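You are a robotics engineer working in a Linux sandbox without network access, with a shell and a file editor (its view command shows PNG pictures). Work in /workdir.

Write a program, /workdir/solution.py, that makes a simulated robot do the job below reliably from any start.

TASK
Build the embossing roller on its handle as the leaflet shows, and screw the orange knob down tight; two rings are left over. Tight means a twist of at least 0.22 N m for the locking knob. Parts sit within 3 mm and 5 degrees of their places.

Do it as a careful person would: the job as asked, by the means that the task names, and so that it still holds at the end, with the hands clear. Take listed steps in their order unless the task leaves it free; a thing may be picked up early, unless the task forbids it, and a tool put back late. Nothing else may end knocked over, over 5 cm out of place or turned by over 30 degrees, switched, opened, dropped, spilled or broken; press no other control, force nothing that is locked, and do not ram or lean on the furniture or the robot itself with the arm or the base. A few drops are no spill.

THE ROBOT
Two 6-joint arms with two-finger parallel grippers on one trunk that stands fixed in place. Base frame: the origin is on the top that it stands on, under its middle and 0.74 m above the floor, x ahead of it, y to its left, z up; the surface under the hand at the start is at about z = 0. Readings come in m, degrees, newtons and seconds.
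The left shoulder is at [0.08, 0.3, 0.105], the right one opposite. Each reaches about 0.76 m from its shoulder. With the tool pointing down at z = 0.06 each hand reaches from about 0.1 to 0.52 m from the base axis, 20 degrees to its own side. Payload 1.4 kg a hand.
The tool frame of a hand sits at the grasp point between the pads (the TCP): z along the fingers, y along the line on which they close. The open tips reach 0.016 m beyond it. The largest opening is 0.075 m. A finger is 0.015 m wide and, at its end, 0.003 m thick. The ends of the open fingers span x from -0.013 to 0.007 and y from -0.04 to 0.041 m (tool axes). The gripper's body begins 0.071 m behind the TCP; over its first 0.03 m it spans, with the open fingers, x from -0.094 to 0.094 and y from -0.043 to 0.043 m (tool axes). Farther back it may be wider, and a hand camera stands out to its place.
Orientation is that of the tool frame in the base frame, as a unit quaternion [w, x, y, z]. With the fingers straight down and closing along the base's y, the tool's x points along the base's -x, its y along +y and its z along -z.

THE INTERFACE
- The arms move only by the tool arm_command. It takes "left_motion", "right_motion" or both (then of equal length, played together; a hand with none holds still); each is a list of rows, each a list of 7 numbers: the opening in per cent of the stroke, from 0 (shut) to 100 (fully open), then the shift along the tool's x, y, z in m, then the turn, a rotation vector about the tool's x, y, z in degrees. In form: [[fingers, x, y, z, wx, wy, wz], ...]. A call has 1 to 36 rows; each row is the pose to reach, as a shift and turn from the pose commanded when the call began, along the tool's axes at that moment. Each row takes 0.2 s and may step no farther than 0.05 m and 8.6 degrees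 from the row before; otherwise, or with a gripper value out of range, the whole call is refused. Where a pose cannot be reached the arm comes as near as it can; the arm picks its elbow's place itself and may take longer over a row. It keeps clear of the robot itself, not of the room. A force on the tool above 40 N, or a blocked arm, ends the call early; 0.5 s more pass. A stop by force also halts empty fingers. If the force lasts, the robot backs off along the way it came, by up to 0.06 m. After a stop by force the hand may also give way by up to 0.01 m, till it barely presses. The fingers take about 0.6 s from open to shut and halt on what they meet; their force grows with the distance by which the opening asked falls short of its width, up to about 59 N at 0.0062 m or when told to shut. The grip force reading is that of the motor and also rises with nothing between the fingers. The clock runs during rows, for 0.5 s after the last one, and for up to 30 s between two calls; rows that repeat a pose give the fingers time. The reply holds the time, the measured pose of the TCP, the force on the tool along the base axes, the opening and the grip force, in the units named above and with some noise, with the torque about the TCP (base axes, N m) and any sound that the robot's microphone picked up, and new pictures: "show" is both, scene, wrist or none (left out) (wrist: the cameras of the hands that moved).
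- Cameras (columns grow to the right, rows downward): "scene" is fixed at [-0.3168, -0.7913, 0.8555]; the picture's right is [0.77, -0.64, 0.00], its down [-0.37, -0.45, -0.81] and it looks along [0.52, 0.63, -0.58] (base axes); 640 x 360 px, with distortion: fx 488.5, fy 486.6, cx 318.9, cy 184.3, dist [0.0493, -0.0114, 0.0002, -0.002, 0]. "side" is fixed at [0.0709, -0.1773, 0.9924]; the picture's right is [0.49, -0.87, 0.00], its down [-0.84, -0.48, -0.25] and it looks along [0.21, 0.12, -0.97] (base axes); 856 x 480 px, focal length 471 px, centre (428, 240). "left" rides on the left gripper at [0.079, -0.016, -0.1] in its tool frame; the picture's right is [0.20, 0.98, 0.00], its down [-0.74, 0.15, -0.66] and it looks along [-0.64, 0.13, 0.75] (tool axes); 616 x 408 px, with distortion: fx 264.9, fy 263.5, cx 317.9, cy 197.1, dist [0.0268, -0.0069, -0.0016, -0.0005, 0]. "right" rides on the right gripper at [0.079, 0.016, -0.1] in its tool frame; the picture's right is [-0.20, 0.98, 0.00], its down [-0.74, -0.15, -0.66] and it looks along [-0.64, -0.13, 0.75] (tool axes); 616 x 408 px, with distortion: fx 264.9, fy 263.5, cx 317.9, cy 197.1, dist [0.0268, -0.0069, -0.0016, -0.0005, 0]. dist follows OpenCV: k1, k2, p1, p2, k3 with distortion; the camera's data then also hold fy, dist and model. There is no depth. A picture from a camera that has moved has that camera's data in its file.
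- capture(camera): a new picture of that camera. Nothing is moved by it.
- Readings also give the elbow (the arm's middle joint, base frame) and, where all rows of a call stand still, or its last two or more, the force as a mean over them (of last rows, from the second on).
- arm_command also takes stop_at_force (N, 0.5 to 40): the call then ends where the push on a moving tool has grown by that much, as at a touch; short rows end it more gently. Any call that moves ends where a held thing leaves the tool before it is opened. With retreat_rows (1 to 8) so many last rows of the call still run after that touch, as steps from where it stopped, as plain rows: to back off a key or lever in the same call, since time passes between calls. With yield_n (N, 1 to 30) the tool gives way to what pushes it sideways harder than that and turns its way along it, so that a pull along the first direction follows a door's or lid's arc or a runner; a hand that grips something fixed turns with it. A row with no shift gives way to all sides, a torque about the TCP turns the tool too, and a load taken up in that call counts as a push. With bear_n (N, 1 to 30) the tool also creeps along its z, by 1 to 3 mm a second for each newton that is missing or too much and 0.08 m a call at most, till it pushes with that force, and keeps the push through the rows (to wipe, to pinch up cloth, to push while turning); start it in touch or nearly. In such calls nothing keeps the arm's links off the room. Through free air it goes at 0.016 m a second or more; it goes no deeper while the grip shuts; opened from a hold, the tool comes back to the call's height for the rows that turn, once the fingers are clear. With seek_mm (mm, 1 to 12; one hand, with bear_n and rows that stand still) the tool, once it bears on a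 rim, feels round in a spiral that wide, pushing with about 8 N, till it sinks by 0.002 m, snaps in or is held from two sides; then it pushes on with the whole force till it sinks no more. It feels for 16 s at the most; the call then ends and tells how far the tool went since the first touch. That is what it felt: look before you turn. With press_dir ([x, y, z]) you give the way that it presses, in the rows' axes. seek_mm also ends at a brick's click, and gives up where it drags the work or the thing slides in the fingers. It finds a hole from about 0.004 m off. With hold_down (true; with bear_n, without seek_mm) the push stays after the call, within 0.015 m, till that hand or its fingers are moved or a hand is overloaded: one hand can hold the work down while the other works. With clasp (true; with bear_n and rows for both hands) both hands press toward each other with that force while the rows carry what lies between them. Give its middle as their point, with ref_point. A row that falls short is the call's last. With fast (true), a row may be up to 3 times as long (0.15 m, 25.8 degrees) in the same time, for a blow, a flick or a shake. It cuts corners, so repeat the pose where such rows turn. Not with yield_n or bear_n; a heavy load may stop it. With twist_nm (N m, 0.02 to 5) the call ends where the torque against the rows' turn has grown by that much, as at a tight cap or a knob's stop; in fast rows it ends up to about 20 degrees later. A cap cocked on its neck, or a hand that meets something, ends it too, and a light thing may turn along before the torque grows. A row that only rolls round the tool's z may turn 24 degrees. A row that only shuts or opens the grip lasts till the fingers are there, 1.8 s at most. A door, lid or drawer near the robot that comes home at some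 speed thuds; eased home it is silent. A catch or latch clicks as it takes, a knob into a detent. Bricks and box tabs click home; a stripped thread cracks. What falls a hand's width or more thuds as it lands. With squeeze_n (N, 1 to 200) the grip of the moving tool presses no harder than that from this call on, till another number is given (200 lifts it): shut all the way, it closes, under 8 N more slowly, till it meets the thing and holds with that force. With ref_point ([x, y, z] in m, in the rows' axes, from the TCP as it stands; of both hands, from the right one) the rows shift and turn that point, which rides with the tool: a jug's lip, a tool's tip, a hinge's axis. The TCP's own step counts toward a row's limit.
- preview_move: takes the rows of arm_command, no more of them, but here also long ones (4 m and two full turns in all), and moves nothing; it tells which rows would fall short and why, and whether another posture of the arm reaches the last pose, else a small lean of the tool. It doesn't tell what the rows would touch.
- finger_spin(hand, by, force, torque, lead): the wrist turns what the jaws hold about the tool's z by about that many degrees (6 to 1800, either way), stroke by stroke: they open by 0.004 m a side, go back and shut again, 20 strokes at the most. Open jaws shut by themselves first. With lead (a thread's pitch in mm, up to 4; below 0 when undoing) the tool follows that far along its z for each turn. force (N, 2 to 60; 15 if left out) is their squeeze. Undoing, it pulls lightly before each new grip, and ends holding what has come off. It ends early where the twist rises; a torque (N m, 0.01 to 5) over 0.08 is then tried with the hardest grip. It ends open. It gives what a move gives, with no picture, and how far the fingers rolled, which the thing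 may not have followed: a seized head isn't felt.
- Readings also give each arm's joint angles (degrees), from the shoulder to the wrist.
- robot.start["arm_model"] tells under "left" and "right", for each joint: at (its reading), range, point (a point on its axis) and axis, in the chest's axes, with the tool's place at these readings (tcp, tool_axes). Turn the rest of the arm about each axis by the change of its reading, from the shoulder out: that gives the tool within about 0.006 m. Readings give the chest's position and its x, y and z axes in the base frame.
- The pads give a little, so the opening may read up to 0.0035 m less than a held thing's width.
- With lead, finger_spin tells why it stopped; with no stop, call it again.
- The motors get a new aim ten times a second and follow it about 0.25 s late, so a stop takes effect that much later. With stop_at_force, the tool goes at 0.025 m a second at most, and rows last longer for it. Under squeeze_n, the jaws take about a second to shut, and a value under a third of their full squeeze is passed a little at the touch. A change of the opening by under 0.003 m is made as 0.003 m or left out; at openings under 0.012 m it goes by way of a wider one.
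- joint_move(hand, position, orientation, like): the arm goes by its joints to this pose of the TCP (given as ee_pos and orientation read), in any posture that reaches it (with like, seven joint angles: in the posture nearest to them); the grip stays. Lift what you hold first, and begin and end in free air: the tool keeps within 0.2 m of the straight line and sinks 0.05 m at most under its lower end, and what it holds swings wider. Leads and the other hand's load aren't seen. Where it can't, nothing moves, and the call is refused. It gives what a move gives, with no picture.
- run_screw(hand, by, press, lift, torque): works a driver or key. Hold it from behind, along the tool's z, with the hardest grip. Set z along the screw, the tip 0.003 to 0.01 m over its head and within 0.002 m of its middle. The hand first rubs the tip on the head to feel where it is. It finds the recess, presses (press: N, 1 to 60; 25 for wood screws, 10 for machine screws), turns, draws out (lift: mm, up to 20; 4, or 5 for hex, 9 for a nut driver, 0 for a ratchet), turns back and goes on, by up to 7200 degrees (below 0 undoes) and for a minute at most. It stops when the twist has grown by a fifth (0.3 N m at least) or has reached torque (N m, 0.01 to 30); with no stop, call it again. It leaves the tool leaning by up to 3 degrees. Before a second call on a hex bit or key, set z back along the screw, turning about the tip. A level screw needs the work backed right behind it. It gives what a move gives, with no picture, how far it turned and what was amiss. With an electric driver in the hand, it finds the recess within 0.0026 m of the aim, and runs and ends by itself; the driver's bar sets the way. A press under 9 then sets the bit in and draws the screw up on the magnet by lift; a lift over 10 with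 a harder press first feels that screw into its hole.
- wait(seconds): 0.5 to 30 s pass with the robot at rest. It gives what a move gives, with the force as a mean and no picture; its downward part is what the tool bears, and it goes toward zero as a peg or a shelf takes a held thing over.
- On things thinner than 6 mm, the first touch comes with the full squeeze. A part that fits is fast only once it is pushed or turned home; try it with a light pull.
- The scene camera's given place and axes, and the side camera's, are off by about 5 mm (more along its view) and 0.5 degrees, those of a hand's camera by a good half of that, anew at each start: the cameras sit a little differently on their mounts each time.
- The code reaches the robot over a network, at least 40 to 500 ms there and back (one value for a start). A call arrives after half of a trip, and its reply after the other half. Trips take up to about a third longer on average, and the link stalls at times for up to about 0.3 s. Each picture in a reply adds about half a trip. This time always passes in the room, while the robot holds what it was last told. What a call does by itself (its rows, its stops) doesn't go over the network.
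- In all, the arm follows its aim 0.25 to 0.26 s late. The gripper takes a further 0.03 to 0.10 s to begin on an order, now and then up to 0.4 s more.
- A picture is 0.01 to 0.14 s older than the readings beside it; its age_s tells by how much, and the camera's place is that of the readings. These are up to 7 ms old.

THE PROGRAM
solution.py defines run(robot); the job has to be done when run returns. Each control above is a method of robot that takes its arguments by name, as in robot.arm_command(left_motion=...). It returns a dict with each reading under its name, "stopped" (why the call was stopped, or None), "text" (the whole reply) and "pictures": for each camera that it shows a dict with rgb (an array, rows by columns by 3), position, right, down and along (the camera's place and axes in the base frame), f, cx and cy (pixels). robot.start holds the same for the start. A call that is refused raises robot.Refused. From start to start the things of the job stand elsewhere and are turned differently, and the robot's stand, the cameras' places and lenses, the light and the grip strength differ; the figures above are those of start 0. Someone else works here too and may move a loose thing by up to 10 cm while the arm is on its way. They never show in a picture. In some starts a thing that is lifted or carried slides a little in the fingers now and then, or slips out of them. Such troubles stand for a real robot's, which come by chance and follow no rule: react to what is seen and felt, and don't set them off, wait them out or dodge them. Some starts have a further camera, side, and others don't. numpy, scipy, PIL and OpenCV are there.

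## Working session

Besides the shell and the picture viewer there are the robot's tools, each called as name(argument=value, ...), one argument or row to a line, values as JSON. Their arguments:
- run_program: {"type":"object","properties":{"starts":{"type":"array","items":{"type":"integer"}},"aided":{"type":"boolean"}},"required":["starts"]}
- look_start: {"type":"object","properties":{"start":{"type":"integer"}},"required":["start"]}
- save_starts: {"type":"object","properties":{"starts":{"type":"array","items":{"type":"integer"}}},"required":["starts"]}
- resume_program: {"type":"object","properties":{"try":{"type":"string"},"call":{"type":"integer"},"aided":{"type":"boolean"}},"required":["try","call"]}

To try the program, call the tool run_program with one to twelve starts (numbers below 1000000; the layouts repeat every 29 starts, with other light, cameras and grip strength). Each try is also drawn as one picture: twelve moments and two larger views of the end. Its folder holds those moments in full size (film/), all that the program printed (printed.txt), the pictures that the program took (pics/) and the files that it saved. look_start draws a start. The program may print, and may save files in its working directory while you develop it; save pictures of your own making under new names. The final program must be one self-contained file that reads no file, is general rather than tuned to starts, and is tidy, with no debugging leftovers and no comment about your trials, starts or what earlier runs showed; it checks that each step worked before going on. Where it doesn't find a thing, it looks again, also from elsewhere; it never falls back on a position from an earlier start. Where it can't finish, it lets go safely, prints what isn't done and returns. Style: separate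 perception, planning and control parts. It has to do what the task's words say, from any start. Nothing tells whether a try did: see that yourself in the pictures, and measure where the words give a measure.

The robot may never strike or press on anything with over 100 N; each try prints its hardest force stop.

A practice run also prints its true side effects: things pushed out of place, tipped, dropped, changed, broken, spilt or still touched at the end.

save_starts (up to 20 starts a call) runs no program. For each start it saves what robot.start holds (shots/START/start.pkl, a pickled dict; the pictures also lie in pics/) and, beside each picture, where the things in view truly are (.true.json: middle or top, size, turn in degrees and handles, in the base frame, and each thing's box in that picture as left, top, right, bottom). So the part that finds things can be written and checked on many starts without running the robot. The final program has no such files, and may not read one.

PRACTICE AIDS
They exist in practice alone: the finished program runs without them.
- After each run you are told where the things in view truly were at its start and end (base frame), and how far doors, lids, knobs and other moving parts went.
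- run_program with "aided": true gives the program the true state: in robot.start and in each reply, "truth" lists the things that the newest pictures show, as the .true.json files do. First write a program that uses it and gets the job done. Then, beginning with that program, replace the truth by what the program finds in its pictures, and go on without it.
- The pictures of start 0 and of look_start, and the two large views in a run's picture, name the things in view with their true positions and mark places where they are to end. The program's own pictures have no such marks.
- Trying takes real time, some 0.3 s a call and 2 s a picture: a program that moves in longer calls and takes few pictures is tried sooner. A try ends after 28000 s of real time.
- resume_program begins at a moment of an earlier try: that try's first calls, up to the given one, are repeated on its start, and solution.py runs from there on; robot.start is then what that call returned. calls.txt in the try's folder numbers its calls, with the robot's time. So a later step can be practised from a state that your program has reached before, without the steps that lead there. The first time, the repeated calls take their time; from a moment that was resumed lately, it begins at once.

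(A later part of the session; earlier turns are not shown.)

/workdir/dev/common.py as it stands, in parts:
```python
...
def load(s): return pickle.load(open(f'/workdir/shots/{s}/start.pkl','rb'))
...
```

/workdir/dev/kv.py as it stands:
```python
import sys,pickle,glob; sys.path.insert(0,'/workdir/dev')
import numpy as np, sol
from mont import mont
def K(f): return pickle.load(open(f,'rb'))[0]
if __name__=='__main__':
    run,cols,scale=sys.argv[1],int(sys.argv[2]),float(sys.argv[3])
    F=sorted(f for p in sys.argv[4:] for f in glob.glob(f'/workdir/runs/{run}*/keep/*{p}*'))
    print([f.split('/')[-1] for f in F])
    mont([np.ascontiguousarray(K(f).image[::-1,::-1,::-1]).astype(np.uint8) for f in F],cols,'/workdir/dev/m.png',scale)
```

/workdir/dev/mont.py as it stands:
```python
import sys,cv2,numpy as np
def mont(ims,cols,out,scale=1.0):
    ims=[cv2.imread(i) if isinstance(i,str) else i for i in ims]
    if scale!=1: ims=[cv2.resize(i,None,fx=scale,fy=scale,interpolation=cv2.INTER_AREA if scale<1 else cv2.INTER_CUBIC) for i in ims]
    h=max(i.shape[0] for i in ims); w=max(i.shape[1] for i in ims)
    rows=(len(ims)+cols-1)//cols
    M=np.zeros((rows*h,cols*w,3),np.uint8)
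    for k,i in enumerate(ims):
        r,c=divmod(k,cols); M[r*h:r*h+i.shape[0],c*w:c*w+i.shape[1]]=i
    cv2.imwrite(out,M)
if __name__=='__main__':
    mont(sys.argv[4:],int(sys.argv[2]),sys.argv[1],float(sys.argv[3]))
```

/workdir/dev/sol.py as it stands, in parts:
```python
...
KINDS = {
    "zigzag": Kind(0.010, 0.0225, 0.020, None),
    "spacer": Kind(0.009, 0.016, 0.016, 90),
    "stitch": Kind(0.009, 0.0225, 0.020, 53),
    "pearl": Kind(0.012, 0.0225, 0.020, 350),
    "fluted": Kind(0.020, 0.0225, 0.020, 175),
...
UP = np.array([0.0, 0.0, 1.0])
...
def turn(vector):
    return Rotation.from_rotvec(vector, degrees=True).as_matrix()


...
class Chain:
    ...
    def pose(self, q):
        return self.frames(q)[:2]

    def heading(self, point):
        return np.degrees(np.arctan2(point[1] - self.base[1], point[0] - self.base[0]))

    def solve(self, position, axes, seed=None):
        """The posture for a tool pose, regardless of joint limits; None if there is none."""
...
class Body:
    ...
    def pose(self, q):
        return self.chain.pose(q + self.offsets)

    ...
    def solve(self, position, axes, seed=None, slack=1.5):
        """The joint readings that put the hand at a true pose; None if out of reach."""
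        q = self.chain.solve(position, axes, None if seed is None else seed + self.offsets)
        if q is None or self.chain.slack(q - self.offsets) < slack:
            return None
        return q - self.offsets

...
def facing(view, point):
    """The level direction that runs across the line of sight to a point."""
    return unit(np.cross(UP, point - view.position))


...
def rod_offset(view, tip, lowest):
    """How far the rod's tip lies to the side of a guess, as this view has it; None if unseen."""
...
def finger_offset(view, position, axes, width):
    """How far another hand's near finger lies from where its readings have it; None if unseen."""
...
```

```bash
cd /workdir; for d in runs/014*; do echo == $d; grep -E "BLOCK|NOT SEAT|MOUNTED|set down|new part|seen False|reply|Error|Unfinished|stopped" $d/dev.txt | cut -c1-110 | sed 's/(\[(\[/ /; s/\], \[(.*//' | tr '\n' ';'; echo; done
```

```text
== runs/014_start1
[62 t131] BLOCKED [ 0.3793 -0.0003  0.2008];[81 t162] MOUNTED zigzag  0.385, -0.01, 0.092], 0, 1.0);[117 t229] MOUNTED spacer  0.385, -0.01, 0.102], 0, 96.0);[159 t304] MOUNTED stitch  0.385, -0.01, 0.111], 0, -55.0);[197 t375] MOUNTED pearl  0.385, -0.01, 0.121], 0, 104.0);[234 t445] MOUNTED fluted  0.386, -0.01, 0.137], 0, 175.0);[277 t521] MOUNTED pearl  0.385, -0.01, 0.153], 0, -55.0);[319 t596] MOUNTED stitch  0.386, -0.01, 0.163], 0, -72.0);[356 t666] MOUNTED spacer  0.385, -0.01, 0.172], 0, -2.0);[398 t741] MOUNTED zigzag  0.385, -0.01, 0.182], 0, -39.0);
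== runs/014_start12
[60 t110] set down Part(kind='knob', place=array([ 0.2314, -0.0136]));[110 t192] MOUNTED zigzag  0.385, -0.11, 0.092], 0, 45.0);[154 t262] MOUNTED spacer  0.385, -0.11, 0.102], 0, -55.0);[200 t336] MOUNTED stitch  0.385, -0.11, 0.111], 0, 23.0);[241 t404] MOUNTED pearl  0.385, -0.11, 0.121], 0, -118.0);[264 t443] NOT SEATED slid;[265 t445] set down Part(kind='fluted', place=array([ 0.2909, -0.2185]));[314 t520] MOUNTED fluted  0.385, -0.11, 0.137], 0, 61.0);[385 t628] BLOCKED [ 0.3888 -0.1048  0.2033];[404 t653] MOUNTED pearl  0.385, -0.111, 0.153], 0, 66.0);[453 t732] MOUNTED stitch  0.385, -0.11, 0.163], 0, 59.0);[495 t798] MOUNTED spacer  0.385, -0.11, 0.172], 0, 68.0);[497 t808]    reply: arm_command None ['right hand out of reach, approached as far as the arm can: row 23 (row;[499 t810]    reply: arm_command None ['right hand out of reach, approached as far as the arm can: row 1 (row ;[501 t815]    reply: arm_command None ['right hand out of reach, approached as far as the arm can: row 19 (row;
== runs/014_start2
[74 t145] MOUNTED zigzag  0.335, 0.04, 0.092], 0, -78.0);[184 t310] MOUNTED spacer  0.335, 0.04, 0.102], 0, 101.0);[220 t374] MOUNTED stitch  0.335, 0.04, 0.111], 0, -65.0);[256 t441] MOUNTED pearl  0.335, 0.04, 0.121], 0, 159.0);[293 t507] MOUNTED fluted  0.335, 0.04, 0.137], 0, -171.0);[326 t566] BLOCKED [0.3321 0.0334 0.2059];[337 t582] BLOCKED [0.3304 0.0323 0.2058];[341 t588] NOT SEATED slid;[342 t590] set down Part(kind='pearl', place=array([0.3032, 0.1851]));[399 t692] MOUNTED pearl  0.335, 0.04, 0.153], 0, -47.0);[447 t774] MOUNTED stitch  0.336, 0.041, 0.163], 0, -37.0);[468 t811] NOT SEATED slid;[469 t813] set down Part(kind='spacer', place=array([0.3032, 0.1851]));[512 t894] MOUNTED spacer  0.335, 0.041, 0.172], 0, 90.0);[514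 t903]    reply: arm_command None ['right hand out of reach, approached as far as the arm can: row 22 (row;[517 t907] seen False [0. 0.];    raise Unfinished(f"the {self.side} hand can't reach that far");sol.Unfinished: the right hand can't reach that far;
== runs/014_start8
[53 t107]    reply: arm_command stopped in row 9 (right hand): the held thing left the tool; the commanded pos;[53 t107] travel stopped;[54 t108] NOT SEATED lost;[69 t136] NOT SEATED slid;[70 t138] set down Part(kind='zigzag', place=array([ 0.3548, -0.1598]));[120 t224] MOUNTED zigzag  0.385, -0.01, 0.092], 0, 137.0);[164 t301] MOUNTED spacer  0.385, -0.009, 0.102], 0, -73.0);[199 t364] MOUNTED stitch  0.385, -0.01, 0.111], 0, 127.0);[240 t437] MOUNTED pearl  0.385, -0.01, 0.121], 0, 172.0);[281 t514] MOUNTED fluted  0.385, -0.01, 0.137], 0, -79.0);[328 t593] MOUNTED pearl  0.385, -0.01, 0.153], 0, -122.0);[363 t654] MOUNTED stitch  0.385, -0.01, 0.163], 0, 114.0);[423 t756] MOUNTED spacer  0.385, -0.01, 0.172], 0, -90.0);[511 t920] MOUNTED zigzag  0.386, -0.01, 0.182], 0, 104.0);
```

```bash
cd /workdir; ls runs | tail -5; echo; sed -n '/^\[495 /,$p' runs/014_start12/dev.txt | cut -c1-330 | tail -22; echo ====; sed -n '/^\[512 /,$p' runs/014_start2/dev.txt | cut -c1-330 | grep -v "^  " ; echo ====; grep -E "^\[(5[2-9]|6[0-9]) " runs/014_start8/dev.txt | grep -v sink | cut -c1-330
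```

```text
013_start0
014_start1
014_start12
014_start2
014_start8

    hold = self.pick(part, grasp)
  File "/workdir/dev/sol.py", line 973, in pick
    self.touch_table(arm, grasp, aim)
    ~~~~~~~~~~~~~~~~^^^^^^^^^^^^^^^^^
  File "/workdir/dev/sol.py", line 939, in touch_table
    arm.relax()
    ~~~~~~~~~^^
  File "/workdir/dev/sol.py", line 815, in relax
    self.send([self.q + 0.6 * self.lead(self.aim - self.q)] * 2)
    ~~~~~~~~~^^^^^^^^^^^^^^^^^^^^^^^^^^^^^^^^^^^^^^^^^^^^^^^^^^^
  File "/workdir/dev/sol.py", line 732, in send
    self.reading = self.robot.arm_command(**{f"{self.side}_motion": rows.tolist()}, **options)
                   ~~~~~~~~~~~~~~~~~~~~~~^^^^^^^^^^^^^^^^^^^^^^^^^^^^^^^^^^^^^^^^^^^^^^^^^^^^^
  File "/workdir/dev/harness.py", line 18, in call
    r=f(**k); s.n+=1; s.t=r.get('time',s.t); s.last=r
           ~~~~~~~~~~~~^^
Refused: row 1 steps farther than a row can; nothing moved

====
[512 t894] MOUNTED spacer ([([0.335, 0.041, 0.172], 0, 90.0)], [([0.335, 0.04, 0.103], 0, -90.0)])
[512 t894] CHECKPOINT
[512 t894] pick zigzag [0.1398 0.2369] right 60 38 2.493
[513 t898] move left err [-1.7281  0.1987 -2.2634] [ 0.   -0.17  0.62 -0.08 -0.   -0.29]
[514 t903]    reply: arm_command None ['right hand out of reach, approached as far as the arm can: row 22 (row 22: the arm would meet the other arm; short by 0.008 m and 2.0 degrees)']
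[514 t903] move right err [ 14.8893 -13.6008  13.9559] [-1.28 -3.71  3.22 -0.08  2.76  4.54]
[515 t904] seen True [-4.5987  2.6315]
[516 t906] slide right err [  6.7961 -14.5096 -10.9314] F [1.2 0.6 0.6]
[517 t907] seen False [0. 0.]
[517 t907] Traceback (most recent call last):
sol.Unfinished: the right hand can't reach that far

====
[52 t104] slide right err [-2.6821 -0.7846 -2.3868] F [-0.2  0.  -2.2]
[53 t107]    reply: arm_command stopped in row 9 (right hand): the held thing left the tool; the commanded pose is now the measured one ['heard: thud', 'stopped in row 9 (right hand): the held thing left the tool; the commanded pose is now the measured one']
[53 t107] move right err [ -76.6465 -145.5346  -66.2693] [-11.76 -41.3   63.46 -22.12   0.05   0.26]
[53 t107] travel stopped
[54 t108] slid high 1.195 0
[54 t108] NOT SEATED lost
[55 t109] pick zigzag [0.1806 0.117 ] right 0 28 0.1771
[56 t115] move right err [0.5723 1.7556 1.5075] [-0.12 -0.18  0.09 -0.54 -0.25  0.16]
[57 t116] seen True [3.2954 6.6816]
[58 t118] slide right err [ 0.9063 -1.1772  0.952 ] F [0.9 0.4 0.7]
[59 t119] seen True [2.2322 0.3886]
[60 t121] slide right err [-0.8813 -2.123   2.3084] F [-1.4 -1.3  4.3]
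[64 t125] touch z 7.682 miss [-0.5653  1.078 ]
[66 t128] width 0.0452 top [1.5471 1.7794 7.5914] ahead [0.8468 1.7169 9.997 ]
[67 t130] slide right err [-0.3652 -2.1713 -4.9085] F [ 0.8  0.4 -2.4]
[68 t136] move right err [-1.2034 -1.1608  0.6282] [ 0.13 -0.51  0.64 -0.16  0.36  0.06]
[69 t136] slid high 5.651 0.0452
[69 t136] NOT SEATED slid
```

```bash
cd /workdir && for d in runs/014*; do echo == $d; grep -E "\] (pick|touch z|width)" $d/dev.txt | awk '/pick/{printf "\n%s ", $0; next} /touch/{printf "| z%s m%s%s ", $5,$7,$8; next} /width/{printf "W%s", $4}' | sed 's/\[[0-9]* t[0-9]*\] pick//' | cut -c1-210; echo; done
```

```text
== runs/014_start1

 zigzag [ 0.265 -0.095] right 0 28 0.08999 | z-0.21 m[-0.5302-0.2834] W0.0456
 spacer [0.3442 0.1837] left 0 28 0.04628 | z1.06 m[-0.84330.5063] W0.032
 stitch [0.2864 0.0427] left 10 28 0.02913 | z1.945 m[-3.09150.1793] | z2.024 m[0.23611.0946] W0.0456
 pearl [0.3956 0.2912] left 0 28 0.005101 | z-0.08624 m[0.01930.3287] W0.0449
 fluted [0.4343 0.0762] left 40 28 0.6292 | z0.2625 m[-0.81911.3233] W0.046
 pearl [0.1965 0.0058] right 0 28 0.005582 | z1.263 m[-3.22130.3994] | z1.362 m[0.21640.2502] W0.0456
 stitch [ 0.3153 -0.1889] right 0 28 0.1277 | z-1.203 m[1.2432 W0.0452
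 spacer [ 0.4659 -0.0384] right 0 28 0.4425 | z-1.014 m[0.89460.0044] W0.032
 zigzag [0.1845 0.1474] right 0 28 0.328 | z2.78 m[-2.72-0.3123] | z2.926 m[-1.32821.1626] W0.0456
 knob [ 0.3544 -0.3396] right 10 28 2.037 | z-1.875 m[1.27610.6392] W0.0351

== runs/014_start12

 knob [ 0.2785 -0.1102] left 30 28 2.51 | z3.221 m[-7.8711-0.4679] | z4.045 m[-2.8054-4.0077] | z3.345 m[0.10512.5176] W0.0349
 zigzag [ 0.2916 -0.1785] right 30 28 0.509 | z2.631 m[-5.20830.0114] | z2.671 m[0.0121 W0.0458
 spacer [ 0.4719 -0.216 ] right 0 28 0.1231 | z1.338 m[-3.522-0.0106] | z1.407 m[0.5799 W0.0317
 stitch [ 0.3648 -0.3168] right 0 28 0.05037 | z1.645 m[-2.84761.006 | z1.364 m[0.3974 W0.0458
 pearl [ 0.2632 -0.2896] right -30 28 0.7886 | z3.042 m[-4.97351.1866] | z3.058 m[0.42822.2067] W0.0448
 fluted [ 0.4826 -0.0202] right -30 28 0.8638 | z2.767 m[-4.704-1.127] | z2.693 m[1.90062.3776] W0.0448
 fluted [ 0.2909 -0.2185] right 0 28 0.2774 | z2.384 m[-3.9285-0.4127] | z2.386 m[0.74760.3456] W0.0448
 pearl [0.3665 0.1482] right 0 28 0.9298 | z4.064 m[-3.38181.0198] | z4.491 m[2.93620.9272] | z4.181 m[-5.08-1.6114] | z4.154 m[2.8598 W0
 pearl [0.367  0.1481] right 0 28 0.9319 | z3.92 m[-3.92411.1976] | z4.533 m[2.41951.5248] W0.0454
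 stitch [ 0.3275 -0.0453] right -80 33 2.037 | z2.812 m[-6.0003-0.451 | z2.969 m[-2.68350.6826] | z2.835 m[0.56120.6952] W0.0448
 spacer [0.3796 0.0361] right 0 28 0.3229 | z3.08 m[-4.79770.6294] | z3.046 m[1.91110.7118] W0.0317
 zigzag [0.3244 0.2345] right 0 33 1.766 

== runs/014_start2

 zigzag [ 0.3247 -0.0727] right 0 28 3.193e-05 | z3.183 m[-4.39050.0879] | z3.242 m[0.60280.4256] W0.0455
 spacer [ 0.4064 -0.0613] right 0 28 0.1247 | z2.855 m[-4.56860.2835] | z3.487 m[4.15440.2763] | z2.765 m[-4.13620.192 | z3.311 m[4.16180.0148] W0
 spacer [ 0.406  -0.0597] right 0 28 0.1268 | z2.997 m[-4.29970.1985] | z2.752 m[4.56330.2934] | z2.912 m[-5.27140.2732] | z3.343 m[3.8450.2407] W0
 spacer [ 0.4074 -0.0612] right 0 28 0.1277 | z2.682 m[-4.21220.1531] | z2.621 m[-0.43520.0312] W0.0317
 stitch [0.3045 0.1757] left 0 28 0.143 | z1.282 m[-1.74640.1834] W0.0455
 pearl [0.3125 0.3173] left 0 28 0.2349 | z0.5517 m[-1.42790.0896] W0.0455
 fluted [0.4057 0.1477] left 0 28 0.01937 | z-0.2859 m[-0.64360.3173] W0.0455
 pearl [0.2643 0.0271] right -50 38 1.732 | z3.761 m[0.4186 W0.0446
 pearl [0.3032 0.1851] left 0 28 0.164 | z1.425 m[-2.51390.0956] | z1.269 m[-0.75720.4127] W0.0451
 stitch [ 0.2376 -0.2223] left 0 28 1.018 | z6.501 m[-9.1239-2.4099] | z7.235 m[-4.83-0.9956] | z6.87 m[1.4189 W0.0455
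 spacer [0.1835 0.1306] right 0 28 0.2394 | z6.377 m[-3.19644.6198] | z7.115 m[-0.57153.5217] W0.032
 spacer [0.3032 0.1851] left 0 28 0.164 | z1.095 m[-2.48531.1821] W0.032
 zigzag [0.1398 0.2369] right 60 38 2.493 

== runs/014_start8

 zigzag [ 0.3551 -0.1631] right 0 28 0.01526 | z3.061 m[-2.5906-0.6358] | z3.296 m[-0.35150.8132] W0.0448
 zigzag [0.1806 0.117 ] right 0 28 0.1771 | z7.682 m[-0.56531.078 W0.0452
 zigzag [ 0.3548 -0.1598] right 0 28 0.01389 
 zigzag [ 0.3679 -0.1563] right 0 28 0.0026 | z12.22 m[-10.55852.498 | z12.25 m[-0.5459-0.2697] W0.0452
 spacer [0.2607 0.1267] left 0 30 0.1802 | z3.097 m[-4.2483-1.4761] | z3.208 m[-0.28640.2934] W0.0312
 stitch [0.243 0.029] left 0 30 0.01335 | z3.86 m[-1.5139-0.1852] W0.0456
 pearl [0.3532 0.2155] left 0 30 0.05039 | z1.61 m[2.97590.3179] | z1.589 m[-1.1467-0.327 W0.0452
 fluted [ 0.4664 -0.0092] right 10 28 2.325 | z5.323 m[-3.48910.9826] | z4.884 m[-1.3143-0.9846] W0.0448
 pearl [ 0.1887 -0.0963] left 0 30 0.1108 | z5.385 m[-2.70723.9729] | z5.355 m[-3.04122.9214] | z5.424 m[-1.18810.718 W0.046
 stitch [ 0.2394 -0.1902] right -30 28 0.7376 | z3.422 m[-1.27250.3089] W0.046
 spacer [ 0.4758 -0.1378] right 0 28 0.2322 | z3.86 m[-4.63460.9576] | z3.776 m[2.67310.8699] | z3.609 m[-0.11450.1917] W0.0319
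 zigzag [ 0.3724 -0.1346] right 0 28 0.00032 | z3.383 m[-5.8140.5419] | z3.51 m[0.16771.2159] W0.0448
 knob [ 0.282  -0.3142] right -30 28 2.574 | z3.293 m[-5.04892.9745] | z3.713 m[-0.53010.6168] W0.035
```

```bash
cd /workdir/dev && grep -h "out of reach" ../runs/014_start12/dev.txt | head -1 | cut -c1-260; cat > an1.py <<'EOF'
from kv import *
from sol import *
import collections
np.set_printoptions(linewidth=200,suppress=True,precision=1)
def measure(own,side,top,w,tip,st,kind):
    p,R=own.body.pose(own.q); foot=p+R@top-KINDS[kind].height*UP
    o=[rod_offset(v,tip,st+.003) for v in (own,side)]; f=finger_offset(side,p,R,w)
    if f is None or any(x is None for x in o): return None
    ac=[facing(v,tip) for v in (own,side)]
    return np.linalg.solve([*ac,UP],[(tip-foot+o[0])@ac[0],(tip-foot+o[1]-f)@ac[1],0])
if __name__=='__main__':
  for d in sorted(d for p in sys.argv[1:] for d in glob.glob(f'/workdir/runs/{p}*')):
    rows=collections.defaultdict(list)
    for f in sorted(glob.glob(d+'/keep/*_own_*')):
        (own,side,top,w,tip,st),T=pickle.load(open(f,'rb')); kind=f.split('_')[-1][:-4]
        part=max((t for t in T if kind in t['name']),key=lambda t:t['centre'][2]); H=[t for t in T if 'handle' in t['name']][0]
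        base=np.array([round((H['centre'][0]-.335)/.05)*.05+.335,round((H['centre'][1]+.01)/.05)*.05-.01])
        rod=base+(np.array(H['centre'][:2])-base)*(1 if H['tilt']==0 else 2)
        s=measure(own,side,top,w,tip,st,kind)
        if s is None: print('  none',f[-22:]); continue
        R=turn([0,0,own.body.chain.heading(tip)])[:2,:2]
        rows[(round(st,3),kind[:3],own.body.side[0])].append((s[:2]-(rod-part['centre'][:2]))@R*1e3)
    print(d[-11:],*[f'{k[1]}{k[2]}{np.mean(v,0)}' for k,v in rows.items()])
EOF
python3 an1.py 014; grep -E "^\[(31[0-9]|32[0-9]|33[0-9]|34[01]) " ../runs/014_start2/dev.txt | grep -E "slid |shift|BLOCK|width|touch" | cut -c1-170
```

```text
[497 t808]    reply: arm_command None ['right hand out of reach, approached as far as the arm can: row 23 (row 23: the arm would meet the other arm; short by 0.022 m and 0.0 degrees)']
/014_start1 zigr[ 2.5 -0.5] spal[1.  0.5] stil[0.6 0.1] peal[0.5 0.5] flul[1.8 0.2] pear[ 1.8 -1.2] stir[ 2.8 -0.2] spar[2.6 0.5] zigr[ 1.9 -1.5] knor[3.6 1.7]
014_start12 zigr[ 1.8 -0.5] spar[0.8 0.3] stir[-0.1  0.5] pear[-0.3 -0.3] flur[-0.1 -0.1] pear[ 1.8 -0.6] stir[ 2.  -0.8] spar[ 2.1 -0.5]
/014_start2 zigr[1.7 0.1] spar[1.2 0.3] stil[0.4 0.6] peal[0.4 0.5] flul[1.1 0.6] pear[-13.6   5.1] peal[0.2 0.9] stil[1.7 0.7] spal[-0.5  0.9]
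/014_start8 zigr[ 0.7 -0. ] spal[1.5 0.7] stil[0.8 0.5] peal[0.1 0.6] flur[-0.9 -0. ] peal[1.  0.2] stir[0.7 0.2] spar[ 0.4 -0.3] zigr[ 1.1 -0.5] knor[5.6 0.3]
[313 t547] slid 1.099 width 0.0446
[313 t547] shift [-4.4283 -8.4263  2.4728] true ([([0.327, 0.041, 0.212], 2, -39.0)], [([0.335, 0.04, 0.103], 0, -90.0)])
[316 t552] slid 1.138 width 0.0446
[316 t552] shift [-0.5682 -1.3646  0.2705] true ([([0.323, 0.034, 0.214], 2, -40.0)], [([0.335, 0.04, 0.103], 0, -90.0)])
[319 t557] slid 1.314 width 0.0446
[319 t557] shift [0.3673 1.28   0.1311] true ([([0.322, 0.031, 0.214], 2, -39.0)], [([0.335, 0.04, 0.103], 0, -90.0)])
[322 t562] slid 1.063 width 0.0446
[322 t562] shift [-0.7358  0.4884 -1.9786] true ([([0.323, 0.032, 0.216], 2, -39.0)], [([0.335, 0.04, 0.103], 0, -90.0)])
[326 t566] BLOCKED [0.3321 0.0334 0.2059]
[330 t573] slid 1.242 width 0.0446
[330 t573] shift [-0.7309  0.6428 -0.6924] true ([([0.324, 0.032, 0.215], 2, -40.0)], [([0.335, 0.04, 0.103], 0, -90.0)])
[333 t578] slid 1.421 width 0.0446
[333 t578] shift [ 1.4997  2.3426 -1.327 ] true ([([0.321, 0.03, 0.215], 2, -40.0)], [([0.335, 0.04, 0.103], 0, -90.0)])
[337 t582] BLOCKED [0.3304 0.0323 0.2058]
[341 t588] slid 1.861 width 0.0446
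```

```bash
cd /workdir && ls . src dev runs && wc -l src/* && cat src/00_head* src/10_geometry*
```

```text
.:
dev
pics
runs
shots
solution.py
src
start0

dev:
__pycache__
a.png
an1.py
build.py
common.py
ctl.py
e1.py
e2.py
e3.py
e4.py
e5.py
ed.py
final.py
harness.py
kin.py
kv.py
m.png
m2.png
mont.py
per.py
sol.py
t1.py
t2.py
t3.py
t4.py
t5.py
t6.py
t7.py
z1.py
z2.py
z3.py

runs:
002_start1
004_start0
005_start0
006_start0
006_start1
007_start0
007_start1
007_start3
007_start8
008_start0
009_start0
010_start0
011_start0
012_start0
013_start0
014_start1
014_start12
014_start2
014_start8

src:
00_head.py
10_geometry.py
20_perception.py
25_close.py
30_planning.py
40_control.py
50_job.py
   48 src/00_head.py
  124 src/10_geometry.py
  257 src/20_perception.py
   63 src/25_close.py
  197 src/30_planning.py
  137 src/40_control.py
  306 src/50_job.py
 1132 total
"""Build the embossing roller on its handle and screw the locking knob tight.

The arms reach over the rod only with the hand pitched outward, so every part is
taken from the table at that pitch, and the knob is turned in strokes about the rod.
Lengths are in metres and angles in degrees, unless a name says otherwise.
"""
import colorsys
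import heapq
from dataclasses import dataclass

import cv2
import numpy as np
from scipy.optimize import least_squares
from scipy.spatial.transform import Rotation

# ======================================================================== the kit


@dataclass(frozen=True)
class Kind:
    height: float
    radius: float       # over the teeth
    face: float         # radius of the flat top
    hue: float | None   # None for white


KINDS = {
    "zigzag": Kind(0.010, 0.0225, 0.020, None),
    "spacer": Kind(0.009, 0.016, 0.016, 90),
    "stitch": Kind(0.009, 0.0225, 0.020, 53),
    "pearl": Kind(0.012, 0.0225, 0.020, 350),
    "fluted": Kind(0.020, 0.0225, 0.020, 175),
    "rope": Kind(0.012, 0.0225, 0.020, 280),
    "knob": Kind(0.024, 0.018, 0.016, 22),
}
LEAFLET_ORDER = ("zigzag", "spacer", "stitch", "pearl", "fluted",
                 "pearl", "stitch", "spacer", "zigzag")
ROD_RADIUS = 0.0046
ROD_TOP = 0.201
COLLAR_TOP = 0.087
SIDES = ("right", "left")
UP = np.array([0.0, 0.0, 1.0])


class Unfinished(Exception):
    """A step could not be done."""


# ======================================================================= geometry

JOINTS = [0, 1, 3, 4, 5, 6]     # the readings' third joint is a dummy
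STROKE = 0.075
FINGERTIP = np.array([0.007, 0.0, 0.016])   # the fingers' lowest corner when pitched


def unit(v):
    return v / np.linalg.norm(v, axis=-1, keepdims=True)


def turn(vector):
    return Rotation.from_rotvec(vector, degrees=True).as_matrix()


def turn_vector(matrix):
    return Rotation.from_matrix(matrix).as_rotvec(degrees=True)


def tilt_onto(a, b):
    """The shortest rotation vector that takes direction a onto direction b."""
    axis = np.cross(a, b)
    return axis * np.degrees(np.arctan2(np.linalg.norm(axis), a @ b)) / max(np.linalg.norm(axis), 1e-9)


def hand_axes(heading, pitch):
    """Tool axes: fingers leaning `pitch` from straight down toward `heading`, closing level."""
    return turn([0, 0, heading]) @ turn([0, -pitch, 0]) @ np.diag([-1.0, 1.0, -1.0])


class Chain:
    """Kinematics of one arm."""

    def __init__(self, start, side):
        model = start["arm_model"][side]
        chest, axes = np.array(start["chest position"]), np.array(start["chest axes"]).T
        self.home = np.array(model["at"])[JOINTS]
        self.limits = np.array(model["range"])[JOINTS]
        self.points = np.array(model["point"])[JOINTS] @ axes.T + chest
        self.axes = unit(np.array(model["axis"])[JOINTS] @ axes.T)
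        self.tcp = axes @ model["tcp"] + chest
        self.tool = Rotation.from_matrix(axes @ np.array(model["tool_axes"]).T).as_matrix()
        self.base = self.points[0, :2]
        self.cross = np.array([np.cross(np.eye(3), axis) for axis in self.axes])

    def frames(self, q):
        """TCP, tool axes, joint points and joint axes, for one or many postures."""
        angle = np.radians(q - self.home)[..., None, None]
        steps = np.eye(3) + np.sin(angle) * self.cross + (1 - np.cos(angle)) * (self.cross @ self.cross)
        axes = np.broadcast_to(np.eye(3), steps.shape[:-3] + (3, 3))
        shift = np.zeros(steps.shape[:-3] + (3,))
        points, directions = [], []
        for i in range(6):
            points.append(axes @ self.points[i] + shift)
            directions.append(axes @ self.axes[i])
            axes = axes @ steps[..., i, :, :]
            shift = points[-1] - axes @ self.points[i]
        return axes @ self.tcp + shift, axes @ self.tool, np.stack(points, -2), np.stack(directions, -2)

    def pose(self, q):
        return self.frames(q)[:2]

    def heading(self, point):
        return np.degrees(np.arctan2(point[1] - self.base[1], point[0] - self.base[0]))

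    def solve(self, position, axes, seed=None):
        """The posture for a tool pose, regardless of joint limits; None if there is none."""
        q = self.home.copy() if seed is None else np.array(seed, float)
        if seed is None:
            q[0] += self.heading(position) * self.axes[0, 2]
        for _ in range(40):
            at, tool, points, directions = self.frames(q)
            error = np.r_[position - at, 0.2 * np.radians(turn_vector(axes @ tool.T))]
            if np.linalg.norm(error) < 2e-5:
                return q
            jacobian = np.vstack([np.cross(directions, at - points).T, 0.2 * directions.T])
            step = np.degrees(np.linalg.solve(jacobian.T @ jacobian + 1e-5 * np.eye(6), jacobian.T @ error))
            q = q + step * min(1.0, 25 / max(np.abs(step).max(), 1e-9))
        return None

    def slack(self, q):
        """How far the posture is from the nearest joint limit."""
        return np.minimum(q - self.limits[:, 0], self.limits[:, 1] - q).min(-1)


class Body:
    """One arm as it truly is: the chain with its joint offsets and its camera mount."""

    def __init__(self, start, side):
        self.side = side
        self.chain = Chain(start, side)
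        self.offsets = np.zeros(6)
        picture = start["pictures"][side]
        position, axes = self.chain.pose(self.chain.home)
        camera = Rotation.from_matrix(np.array([picture[k] for k in ("right", "down", "along")]).T)
        self.given_mount = axes.T @ (picture["position"] - position), axes.T @ camera.as_matrix()
        self.mount = self.given_mount

    def correct(self, values):
        self.offsets = values[:6]
        self.mount = self.given_mount[0] + values[6:9], turn(values[9:12]) @ self.given_mount[1]

    def pose(self, q):
        return self.chain.pose(q + self.offsets)

    def camera(self, q):
        position, axes = self.pose(q)
        return position + axes @ self.mount[0], axes @ self.mount[1]

    def solve(self, position, axes, seed=None, slack=1.5):
        """The joint readings that put the hand at a true pose; None if out of reach."""
        q = self.chain.solve(position, axes, None if seed is None else seed + self.offsets)
        if q is None or self.chain.slack(q - self.offsets) < slack:
            return None
        return q - self.offsets

    def polar(self, heading, radius, height, pitch, swing=0.0, slack=1.5):
        """A posture given about the arm's own base; headings count toward the other arm."""
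        sign = -np.sign(self.chain.base[1])
        angle = np.radians(heading * sign)
        position = np.r_[self.chain.base + radius * np.array([np.cos(angle), np.sin(angle)]), height]
        return self.solve(position, hand_axes((heading + swing) * sign, pitch), slack=slack)
```

```bash
cd /workdir && cat src/20_perception* src/25_close*
```

```text
# ===================================================================== perception


class View:
    """A hand camera's picture; its place follows from the arm's present calibration."""

    def __init__(self, picture, body, q):
        self.image = np.asarray(picture["rgb"], np.float32)
        self.matrix = np.array([[picture["f"], 0, picture["cx"]],
                                [0, picture.get("fy", picture["f"]), picture["cy"]], [0, 0, 1.0]])
        self.distortion = np.array(picture.get("dist", np.zeros(5)), float)
        self.body, self.q = body, q
        self.place()

    def __getstate__(self): return dict(self.__dict__, image=self.image.astype(np.uint8))  #dev
    def __setstate__(self, s): self.__dict__ = dict(s, image=s["image"].astype(np.float32))  #dev
    def place(self):
        self.position, self.axes = self.body.camera(self.q)

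    def pixels(self, local):
        """Pixels of points given in the camera's frame."""
        depth = np.maximum(local[..., 2], 1e-4)
        x, y = local[..., 0] / depth, local[..., 1] / depth
        k1, k2, p1, p2, k3 = self.distortion
        r2 = np.minimum(x * x + y * y, 3.0)
        gain = 1 + r2 * (k1 + r2 * (k2 + r2 * k3))
        u = x * gain + 2 * p1 * x * y + p2 * (r2 + 2 * x * x)
        v = y * gain + 2 * p2 * x * y + p1 * (r2 + 2 * y * y)
        return np.stack([u, v], -1) * self.matrix.diagonal()[:2] + self.matrix[:2, 2]

    def project(self, points):
        return self.pixels((points - self.position) @ self.axes)

    def rays(self, pixels):
        pixels = np.asarray(pixels, float)
        flat = cv2.undistortPoints(pixels.reshape(-1, 1, 2), self.matrix, self.distortion)[:, 0]
        return (unit(np.c_[flat, np.ones(len(flat))]) @ self.axes.T).reshape(pixels.shape[:-1] + (3,))

    def at_height(self, pixels, height):
        rays = self.rays(pixels)
        return self.position + rays * ((height - self.position[2]) / rays[..., 2])[..., None]

    def sample(self, pixels, image=None):
        image = self.image if image is None else image
        grid = np.asarray(pixels, np.float32).reshape(-1, pixels.shape[-2], 2)
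        values = cv2.remap(image, grid, None, cv2.INTER_LINEAR, borderMode=cv2.BORDER_REPLICATE)
        return values.reshape(pixels.shape[:-1] + image.shape[2:])

    def shows(self, pixels, margin=0):
        size = np.array(self.image.shape[1::-1]) - 1
        return ((pixels >= margin) & (pixels <= size - margin)).all(-1)


@dataclass
class Sighting:
    kind: str
    view: View
    pixel: np.ndarray   # the middle of the part's top

    @property
    def point(self):
        return self.view.at_height(self.pixel, KINDS[self.kind].height)

    @property
    def steepness(self):
        return -self.view.rays(self.pixel)[2]


CELL = 0.0015
TABLE_GRID = np.stack(np.meshgrid(np.arange(-0.03, 0.58, CELL), np.arange(-0.55, 0.5, CELL),
                                  [0.01], indexing="ij"), -1)[:, :, 0]


def band_kernel(inner, outer):
    n = int(outer / CELL) + 1
    radius = np.hypot(*np.mgrid[-n:n + 1, -n:n + 1]) * CELL
    kernel = ((radius >= inner) & (radius <= outer)).astype(np.float32)
    return kernel / kernel.sum()


def peaks(score, threshold):
    return zip(*np.nonzero((score > threshold) & (score == cv2.dilate(score, np.ones((21, 21))))))


def kind_of(colour):
    hue, saturation, _ = colorsys.rgb_to_hsv(*np.maximum(colour, 1.0))
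    if saturation < 0.2:
        return "zigzag"
    gaps = {name: abs((kind.hue - 360 * hue + 180) % 360 - 180)
            for name, kind in KINDS.items() if kind.hue is not None and name != "knob"}
    return min(gaps, key=gaps.get)


def bore_middle(view, point):
    """The pixel in the middle of the dark bore that lies near a point."""
    y, x = np.mgrid[-20:21, -20:21] * 0.0005
    radius = np.hypot(x, y)
    for _ in range(2):
        grid = point + np.stack([x, y, 0 * x], -1)
        patch = view.sample(view.project(grid))
        face = np.median(patch[(radius > 0.0085) & (radius < 0.01)], 0)
        darkness = face.max() - patch[..., face.argmax()]
        darkness /= max(np.percentile(darkness[radius < 0.005], 40), 1.0)
        weight = np.clip((darkness - 0.3) / 0.4, 0, 1) * (radius < 0.0085) + 1e-9
        point = np.average(grid.reshape(-1, 3), 0, weight.ravel())
    return view.project(point)


def orangeness(image):
    hue, saturation, value = cv2.split(cv2.cvtColor(image, cv2.COLOR_RGB2HSV))
    return ((hue > 8) & (hue < 36) & (saturation > 0.5) & (value > 60)).astype(np.float32)


def knob_middle(view, point):
    """The pixel in the middle of the knob's top, from its outline round a point."""
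    knob = KINDS["knob"]
    angle = np.linspace(0, 2 * np.pi, 32)
    rim = 0.96 * knob.radius * np.c_[np.cos(angle), np.sin(angle), 0 * angle]
    orange, hidden = orangeness(view.image), view.image.max(-1) < 60
    for margin in (25, 15, 9, 5, 5):
        outline = view.project(point + np.r_[rim, rim - knob.height * UP]).astype(np.float32)
        shape = np.zeros(orange.shape, np.uint8)
        cv2.fillConvexPoly(shape, np.int32(16 * cv2.convexHull(outline)), 255, cv2.LINE_AA, 4)
        seen = np.argwhere(orange * cv2.dilate(shape, np.ones((margin, margin))) > 128)
        expected = np.argwhere((shape > 128) & ~hidden)
        if min(len(seen), len(expected)) < 50:
            break
        point = view.at_height(view.project(point) + (seen.mean(0) - expected.mean(0))[::-1], point[2])
    return view.project(point)


def find_parts(view):
    """Rings (a dark bore in an even face) and the knob (an orange disc) on the table."""
    grid = TABLE_GRID
    pixels = view.project(grid)
    usable = view.shows(pixels) & (unit(grid - view.position)[..., 2] < -0.3)
    top = view.sample(pixels)
    level = np.log(top + 12)
    face_band = band_kernel(0.008, 0.0125)
    usable = cv2.filter2D(usable.astype(np.float32), -1, face_band) > 0.999
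    face = cv2.filter2D(level, -1, face_band)
    spread = np.sqrt(np.maximum((cv2.filter2D(level * level, -1, face_band) - face * face).mean(-1), 0))
    depth = (face - cv2.filter2D(level, -1, band_kernel(0, 0.003))).max(-1)
    score = depth / (spread + 0.04) * (usable & (face.max(-1) > np.log(80)))
    found = [Sighting(kind_of(np.exp(face[cell]) - 12), view, bore_middle(view, grid[cell]))
             for cell in peaks(score, 8.0)]

    orange = orangeness(top)
    score = cv2.filter2D(orange, -1, band_kernel(0, 0.019)) - cv2.filter2D(orange, -1, band_kernel(0.032, 0.04))
    for cell in peaks(score * usable, 0.7):
        middle = view.at_height(pixels[cell], KINDS["knob"].height / 2)
        found.append(Sighting("knob", view, knob_middle(view, np.r_[middle[:2], KINDS["knob"].height])))
    return found


def find_fingertips(views):
    """Pixels of the open fingers' tips: the dark shape that stays put in all pictures."""
    view = views[0]
    value = np.percentile([v.image.max(-1) for v in views], 70, axis=0).astype(np.float32)
    origin, axes = view.body.given_mount
    tips = []
    for sign in (-1, 1):
        u, v = view.pixels((FINGERTIP + [0, sign * 0.039, 0] - origin) @ axes).astype(int)
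        window = cv2.resize(value[v - 32:v + 48, u - 32:u + 32], None, fx=4, fy=4, interpolation=cv2.INTER_CUBIC)
        dark = window < (np.percentile(window, 5) + np.median(window[:60])) / 2
        labels = cv2.connectedComponents(dark.astype(np.uint8))[1]
        rows, columns = np.nonzero(labels == np.bincount(labels[-1][dark[-1]]).argmax())
        tip = np.array([columns[rows < rows.min() + 8].mean(), rows.min()])
        tips.append((tip + 0.5) / 4 - 0.5 + [u - 32, v - 32])
    return np.array(tips)


def gather(sightings, reach):
    """Group the sightings that show the same part, the steepest views first."""
    groups = []
    for sighting in sorted(sightings, key=lambda s: -s.steepness):
        point = sighting.point
        near = [(np.linalg.norm(point - middle), i) for i, (middle, group) in enumerate(groups)
                if group[0].kind == sighting.kind and all(s.view is not sighting.view for s in group)]
        if near and min(near)[0] < reach / sighting.steepness:
            groups[min(near)[1]][1].append(sighting)
        else:
            groups.append((point, [sighting]))
    return [group for _, group in groups]


def calibrate(bodies, views, tips):
    """Fit both arms' joint offsets and camera mounts so that all views agree on the rings."""
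    spreads = np.array([1.0, 1.5, 1.5, 2.5, 2.5, 3.5] + [0.003] * 3 + [0.3] * 3)
    tip_points = FINGERTIP + [[0, -0.039, -0.001], [0, 0.039, -0.001]]
    sightings = [s for view in views for s in find_parts(view) if s.kind != "knob"]
    values = np.zeros((2, 12))

    def apply(flat):
        for body, row in zip(bodies, flat[:24].reshape(2, 12)):
            body.correct(row * spreads)

    for reach, scale in ((0.045, 8.0), (0.015, 3.0), (0.008, 1.5)):
        groups = [group for group in gather(sightings, reach) if len(group) > 1]
        if len(groups) < 4:
            raise Unfinished("too few rings in sight to take the arms' measure")
        heights = [KINDS[group[0].kind].height for group in groups]
        seen = [[(i, s) for i, group in enumerate(groups) for s in group if s.view.body is body] for body in bodies]
        data = [(np.array([i for i, _ in pairs], int), np.array([s.view.q for _, s in pairs]).reshape(-1, 6),
                 np.array([s.pixel for _, s in pairs]).reshape(-1, 2)) for pairs in seen]
        lenses = [next(view for view in views if view.body is body) for body in bodies]

        def misfit(flat):
            apply(flat)
            marks = np.c_[flat[24:].reshape(-1, 2) / 1000, heights]
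            terms = [flat[:24]]
            for body, lens, (index, postures, pixels) in zip(bodies, lenses, data):
                position, axes = body.camera(postures)
                error = lens.pixels(np.einsum("ni,nij->nj", marks[index] - position, axes)) - pixels
                terms.append((error / (1 + (error ** 2).sum(1, keepdims=True) / scale ** 2) ** 0.25).ravel() / 1.5)
                terms.append((lens.pixels((tip_points - body.mount[0]) @ body.mount[1]) - tips[body.side]).ravel() / 0.2)
            return np.concatenate(terms)

        guess = np.r_[values.ravel(), 1000 * np.concatenate([group[0].point[:2] for group in groups])]
        fit = least_squares(misfit, guess, max_nfev=25)
        values = fit.x[:24].reshape(2, 12)
        apply(fit.x)
        for view in views:
            view.place()
        note("calibrate", len(groups), "groups", sum(map(len, groups)), "of", len(sightings), "rms", np.sqrt(np.mean(fit.fun ** 2)))  #dev


def rod_evidence(view, feet):
    """How much the picture looks like a grey upright rod standing at each foot (x, y)."""
    across = unit(np.cross(UP, np.c_[feet - view.position[:2], np.zeros(len(feet))]))
    offsets = np.array([-0.008, -0.003, 0.003, 0.008])
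    total = np.zeros(len(feet))
    for height in np.linspace(COLLAR_TOP + 0.015, ROD_TOP - 0.008, 10):
        pixels = view.project(np.c_[feet, np.full(len(feet), height)][:, None] + across[:, None] * offsets[:, None])
        colour = view.sample(pixels)
        value = np.log(colour.max(-1) + 5)
        contrast = np.minimum(value[:, 0] - value[:, 1], value[:, 3] - value[:, 2])
        inner = colour[:, 1:3].mean(1)
        grey = (np.ptp(inner, axis=1) < 0.3 * inner.max(1)) & (inner.max(1) > 70)
        total += np.clip(contrast / 0.15, 0, 1) * (grey & view.shows(pixels).all(1))
    return total / 10


def find_rod(views):
    """The rod's foot (x, y), where the most views agree on it."""
    middle, reach, step = np.array([0.35, 0.0]), np.array([0.18, 0.28]), 0.004
    for _ in range(2):
        axes = [np.arange(m - r, m + r, step) for m, r in zip(middle, reach)]
        feet = np.stack(np.meshgrid(*axes), -1).reshape(-1, 2)
        votes = sum(rod_evidence(view, feet) ** 2 for view in views)
        weight = np.maximum(votes - 0.85 * votes.max(), 0) + 1e-12
        middle = feet[votes.argmax()] if step > 0.001 else np.average(feet, 0, weight)
        reach, step = np.array([0.01, 0.01]), 0.0005
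    note("rod", middle, votes.max())  #dev
    return middle if votes.max() > 1.2 else None


def facing(view, point):
    """The level direction that runs across the line of sight to a point."""
    return unit(np.cross(UP, point - view.position))


def summit(values, score):
    """Where a sampled score peaks, between the samples."""
    weight = np.maximum(score - score.max() + 0.12 * abs(score.max()), 0) + 1e-12
    weight *= np.abs(values - values[score.argmax()]) < 6 * (values[1] - values[0])
    return np.average(values, 0, weight)


def top_middle(view, kind, guess):
    """The middle of a part's top, at the height of a guess that is a few millimetres off."""
    pixel = knob_middle(view, guess) if kind == "knob" else bore_middle(view, guess)
    return view.at_height(pixel, guess[2])


def rod_offset(view, tip, lowest):
    """How far the rod's tip lies to the side of a guess, as this view has it; None if unseen."""
    across = facing(view, tip)
    drops = np.arange(0.003, min(max(tip[2] - lowest, 0.012), 0.05), 0.0005)
    offsets = np.arange(-0.022, 0.022, 0.00025)
    radius, blur = round(ROD_RADIUS / 0.00025), max(2, round(np.linalg.norm(tip - view.position) / 0.06))
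    best = 0.0, None
    for lean in np.linspace(-0.06, 0.06, 9):
        points = tip - drops[:, None, None] * UP + (offsets + lean * drops[:, None])[..., None] * across
        colour = view.sample(view.project(points))
        level = np.log(colour + 20)
        edge = np.tanh(np.linalg.norm(np.roll(level, blur, 1) - np.roll(level, -blur, 1), axis=-1) / 0.5)
        tinted = np.clip(np.ptp(colour, axis=-1) / (colour.max(-1) + 20) / 0.15 - 1.5, 0, 1).mean(0)
        edge = edge.mean(0)
        score = np.sqrt(np.roll(edge, radius) * np.roll(edge, -radius))
        score *= 1 - np.convolve(tinted, np.full(2 * radius - 7, 1 / (2 * radius - 7)), "same")
        inner = slice(2 * radius, -2 * radius)
        if score[inner].max() > best[0]:
            best = score[inner].max(), summit(offsets[inner], score[inner])
    note("rod_offset", best[0], best[1])  #dev
    return best[1] * across if best[0] > 0.2 else None


def finger_offset(view, position, axes, width):
    """How far another hand's near finger lies from where its readings have it; None if unseen."""
    side = np.sign((view.position - position) @ axes[:, 1]) * (width / 2 + 0.002)
    corners = np.array([[-0.0255, -0.008], [-0.004, 0.016], [0.007, 0.016], [0.007, 0.003]])
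    along = np.linspace(0.1, 0.9, 12)[:, None]
    outline = np.concatenate([a + along * (b - a) for a, b in zip(corners, corners[1:])])
    outward = np.repeat(unit(np.diff(corners, axis=0)) @ [[0, 1], [-1, 0]], len(along), 0)
    steps = np.arange(-0.012, 0.012, 0.00025)
    across = facing(view, position)
    shifts = steps[:, None, None] * across + steps[:, None] * UP
    darkness = np.clip((110 - view.image.max(-1)) / 60, 0, 1)
    score = 0
    for sign in (-1, 1):
        x, z = (outline + sign * 0.001 * outward).T
        points = position + np.c_[x, np.full(len(x), side), z] @ axes.T
        score = score - sign * view.sample(view.project(points + shifts[:, :, None]), darkness).mean(-1)
    note("finger_offset", score.max(), summit(steps, score.max(1)), summit(steps, score.max(0)))  #dev
    if score.max() < 0.35:
        return None
    return summit(steps, score.max(1)) * across + summit(steps, score.max(0)) * UP
```

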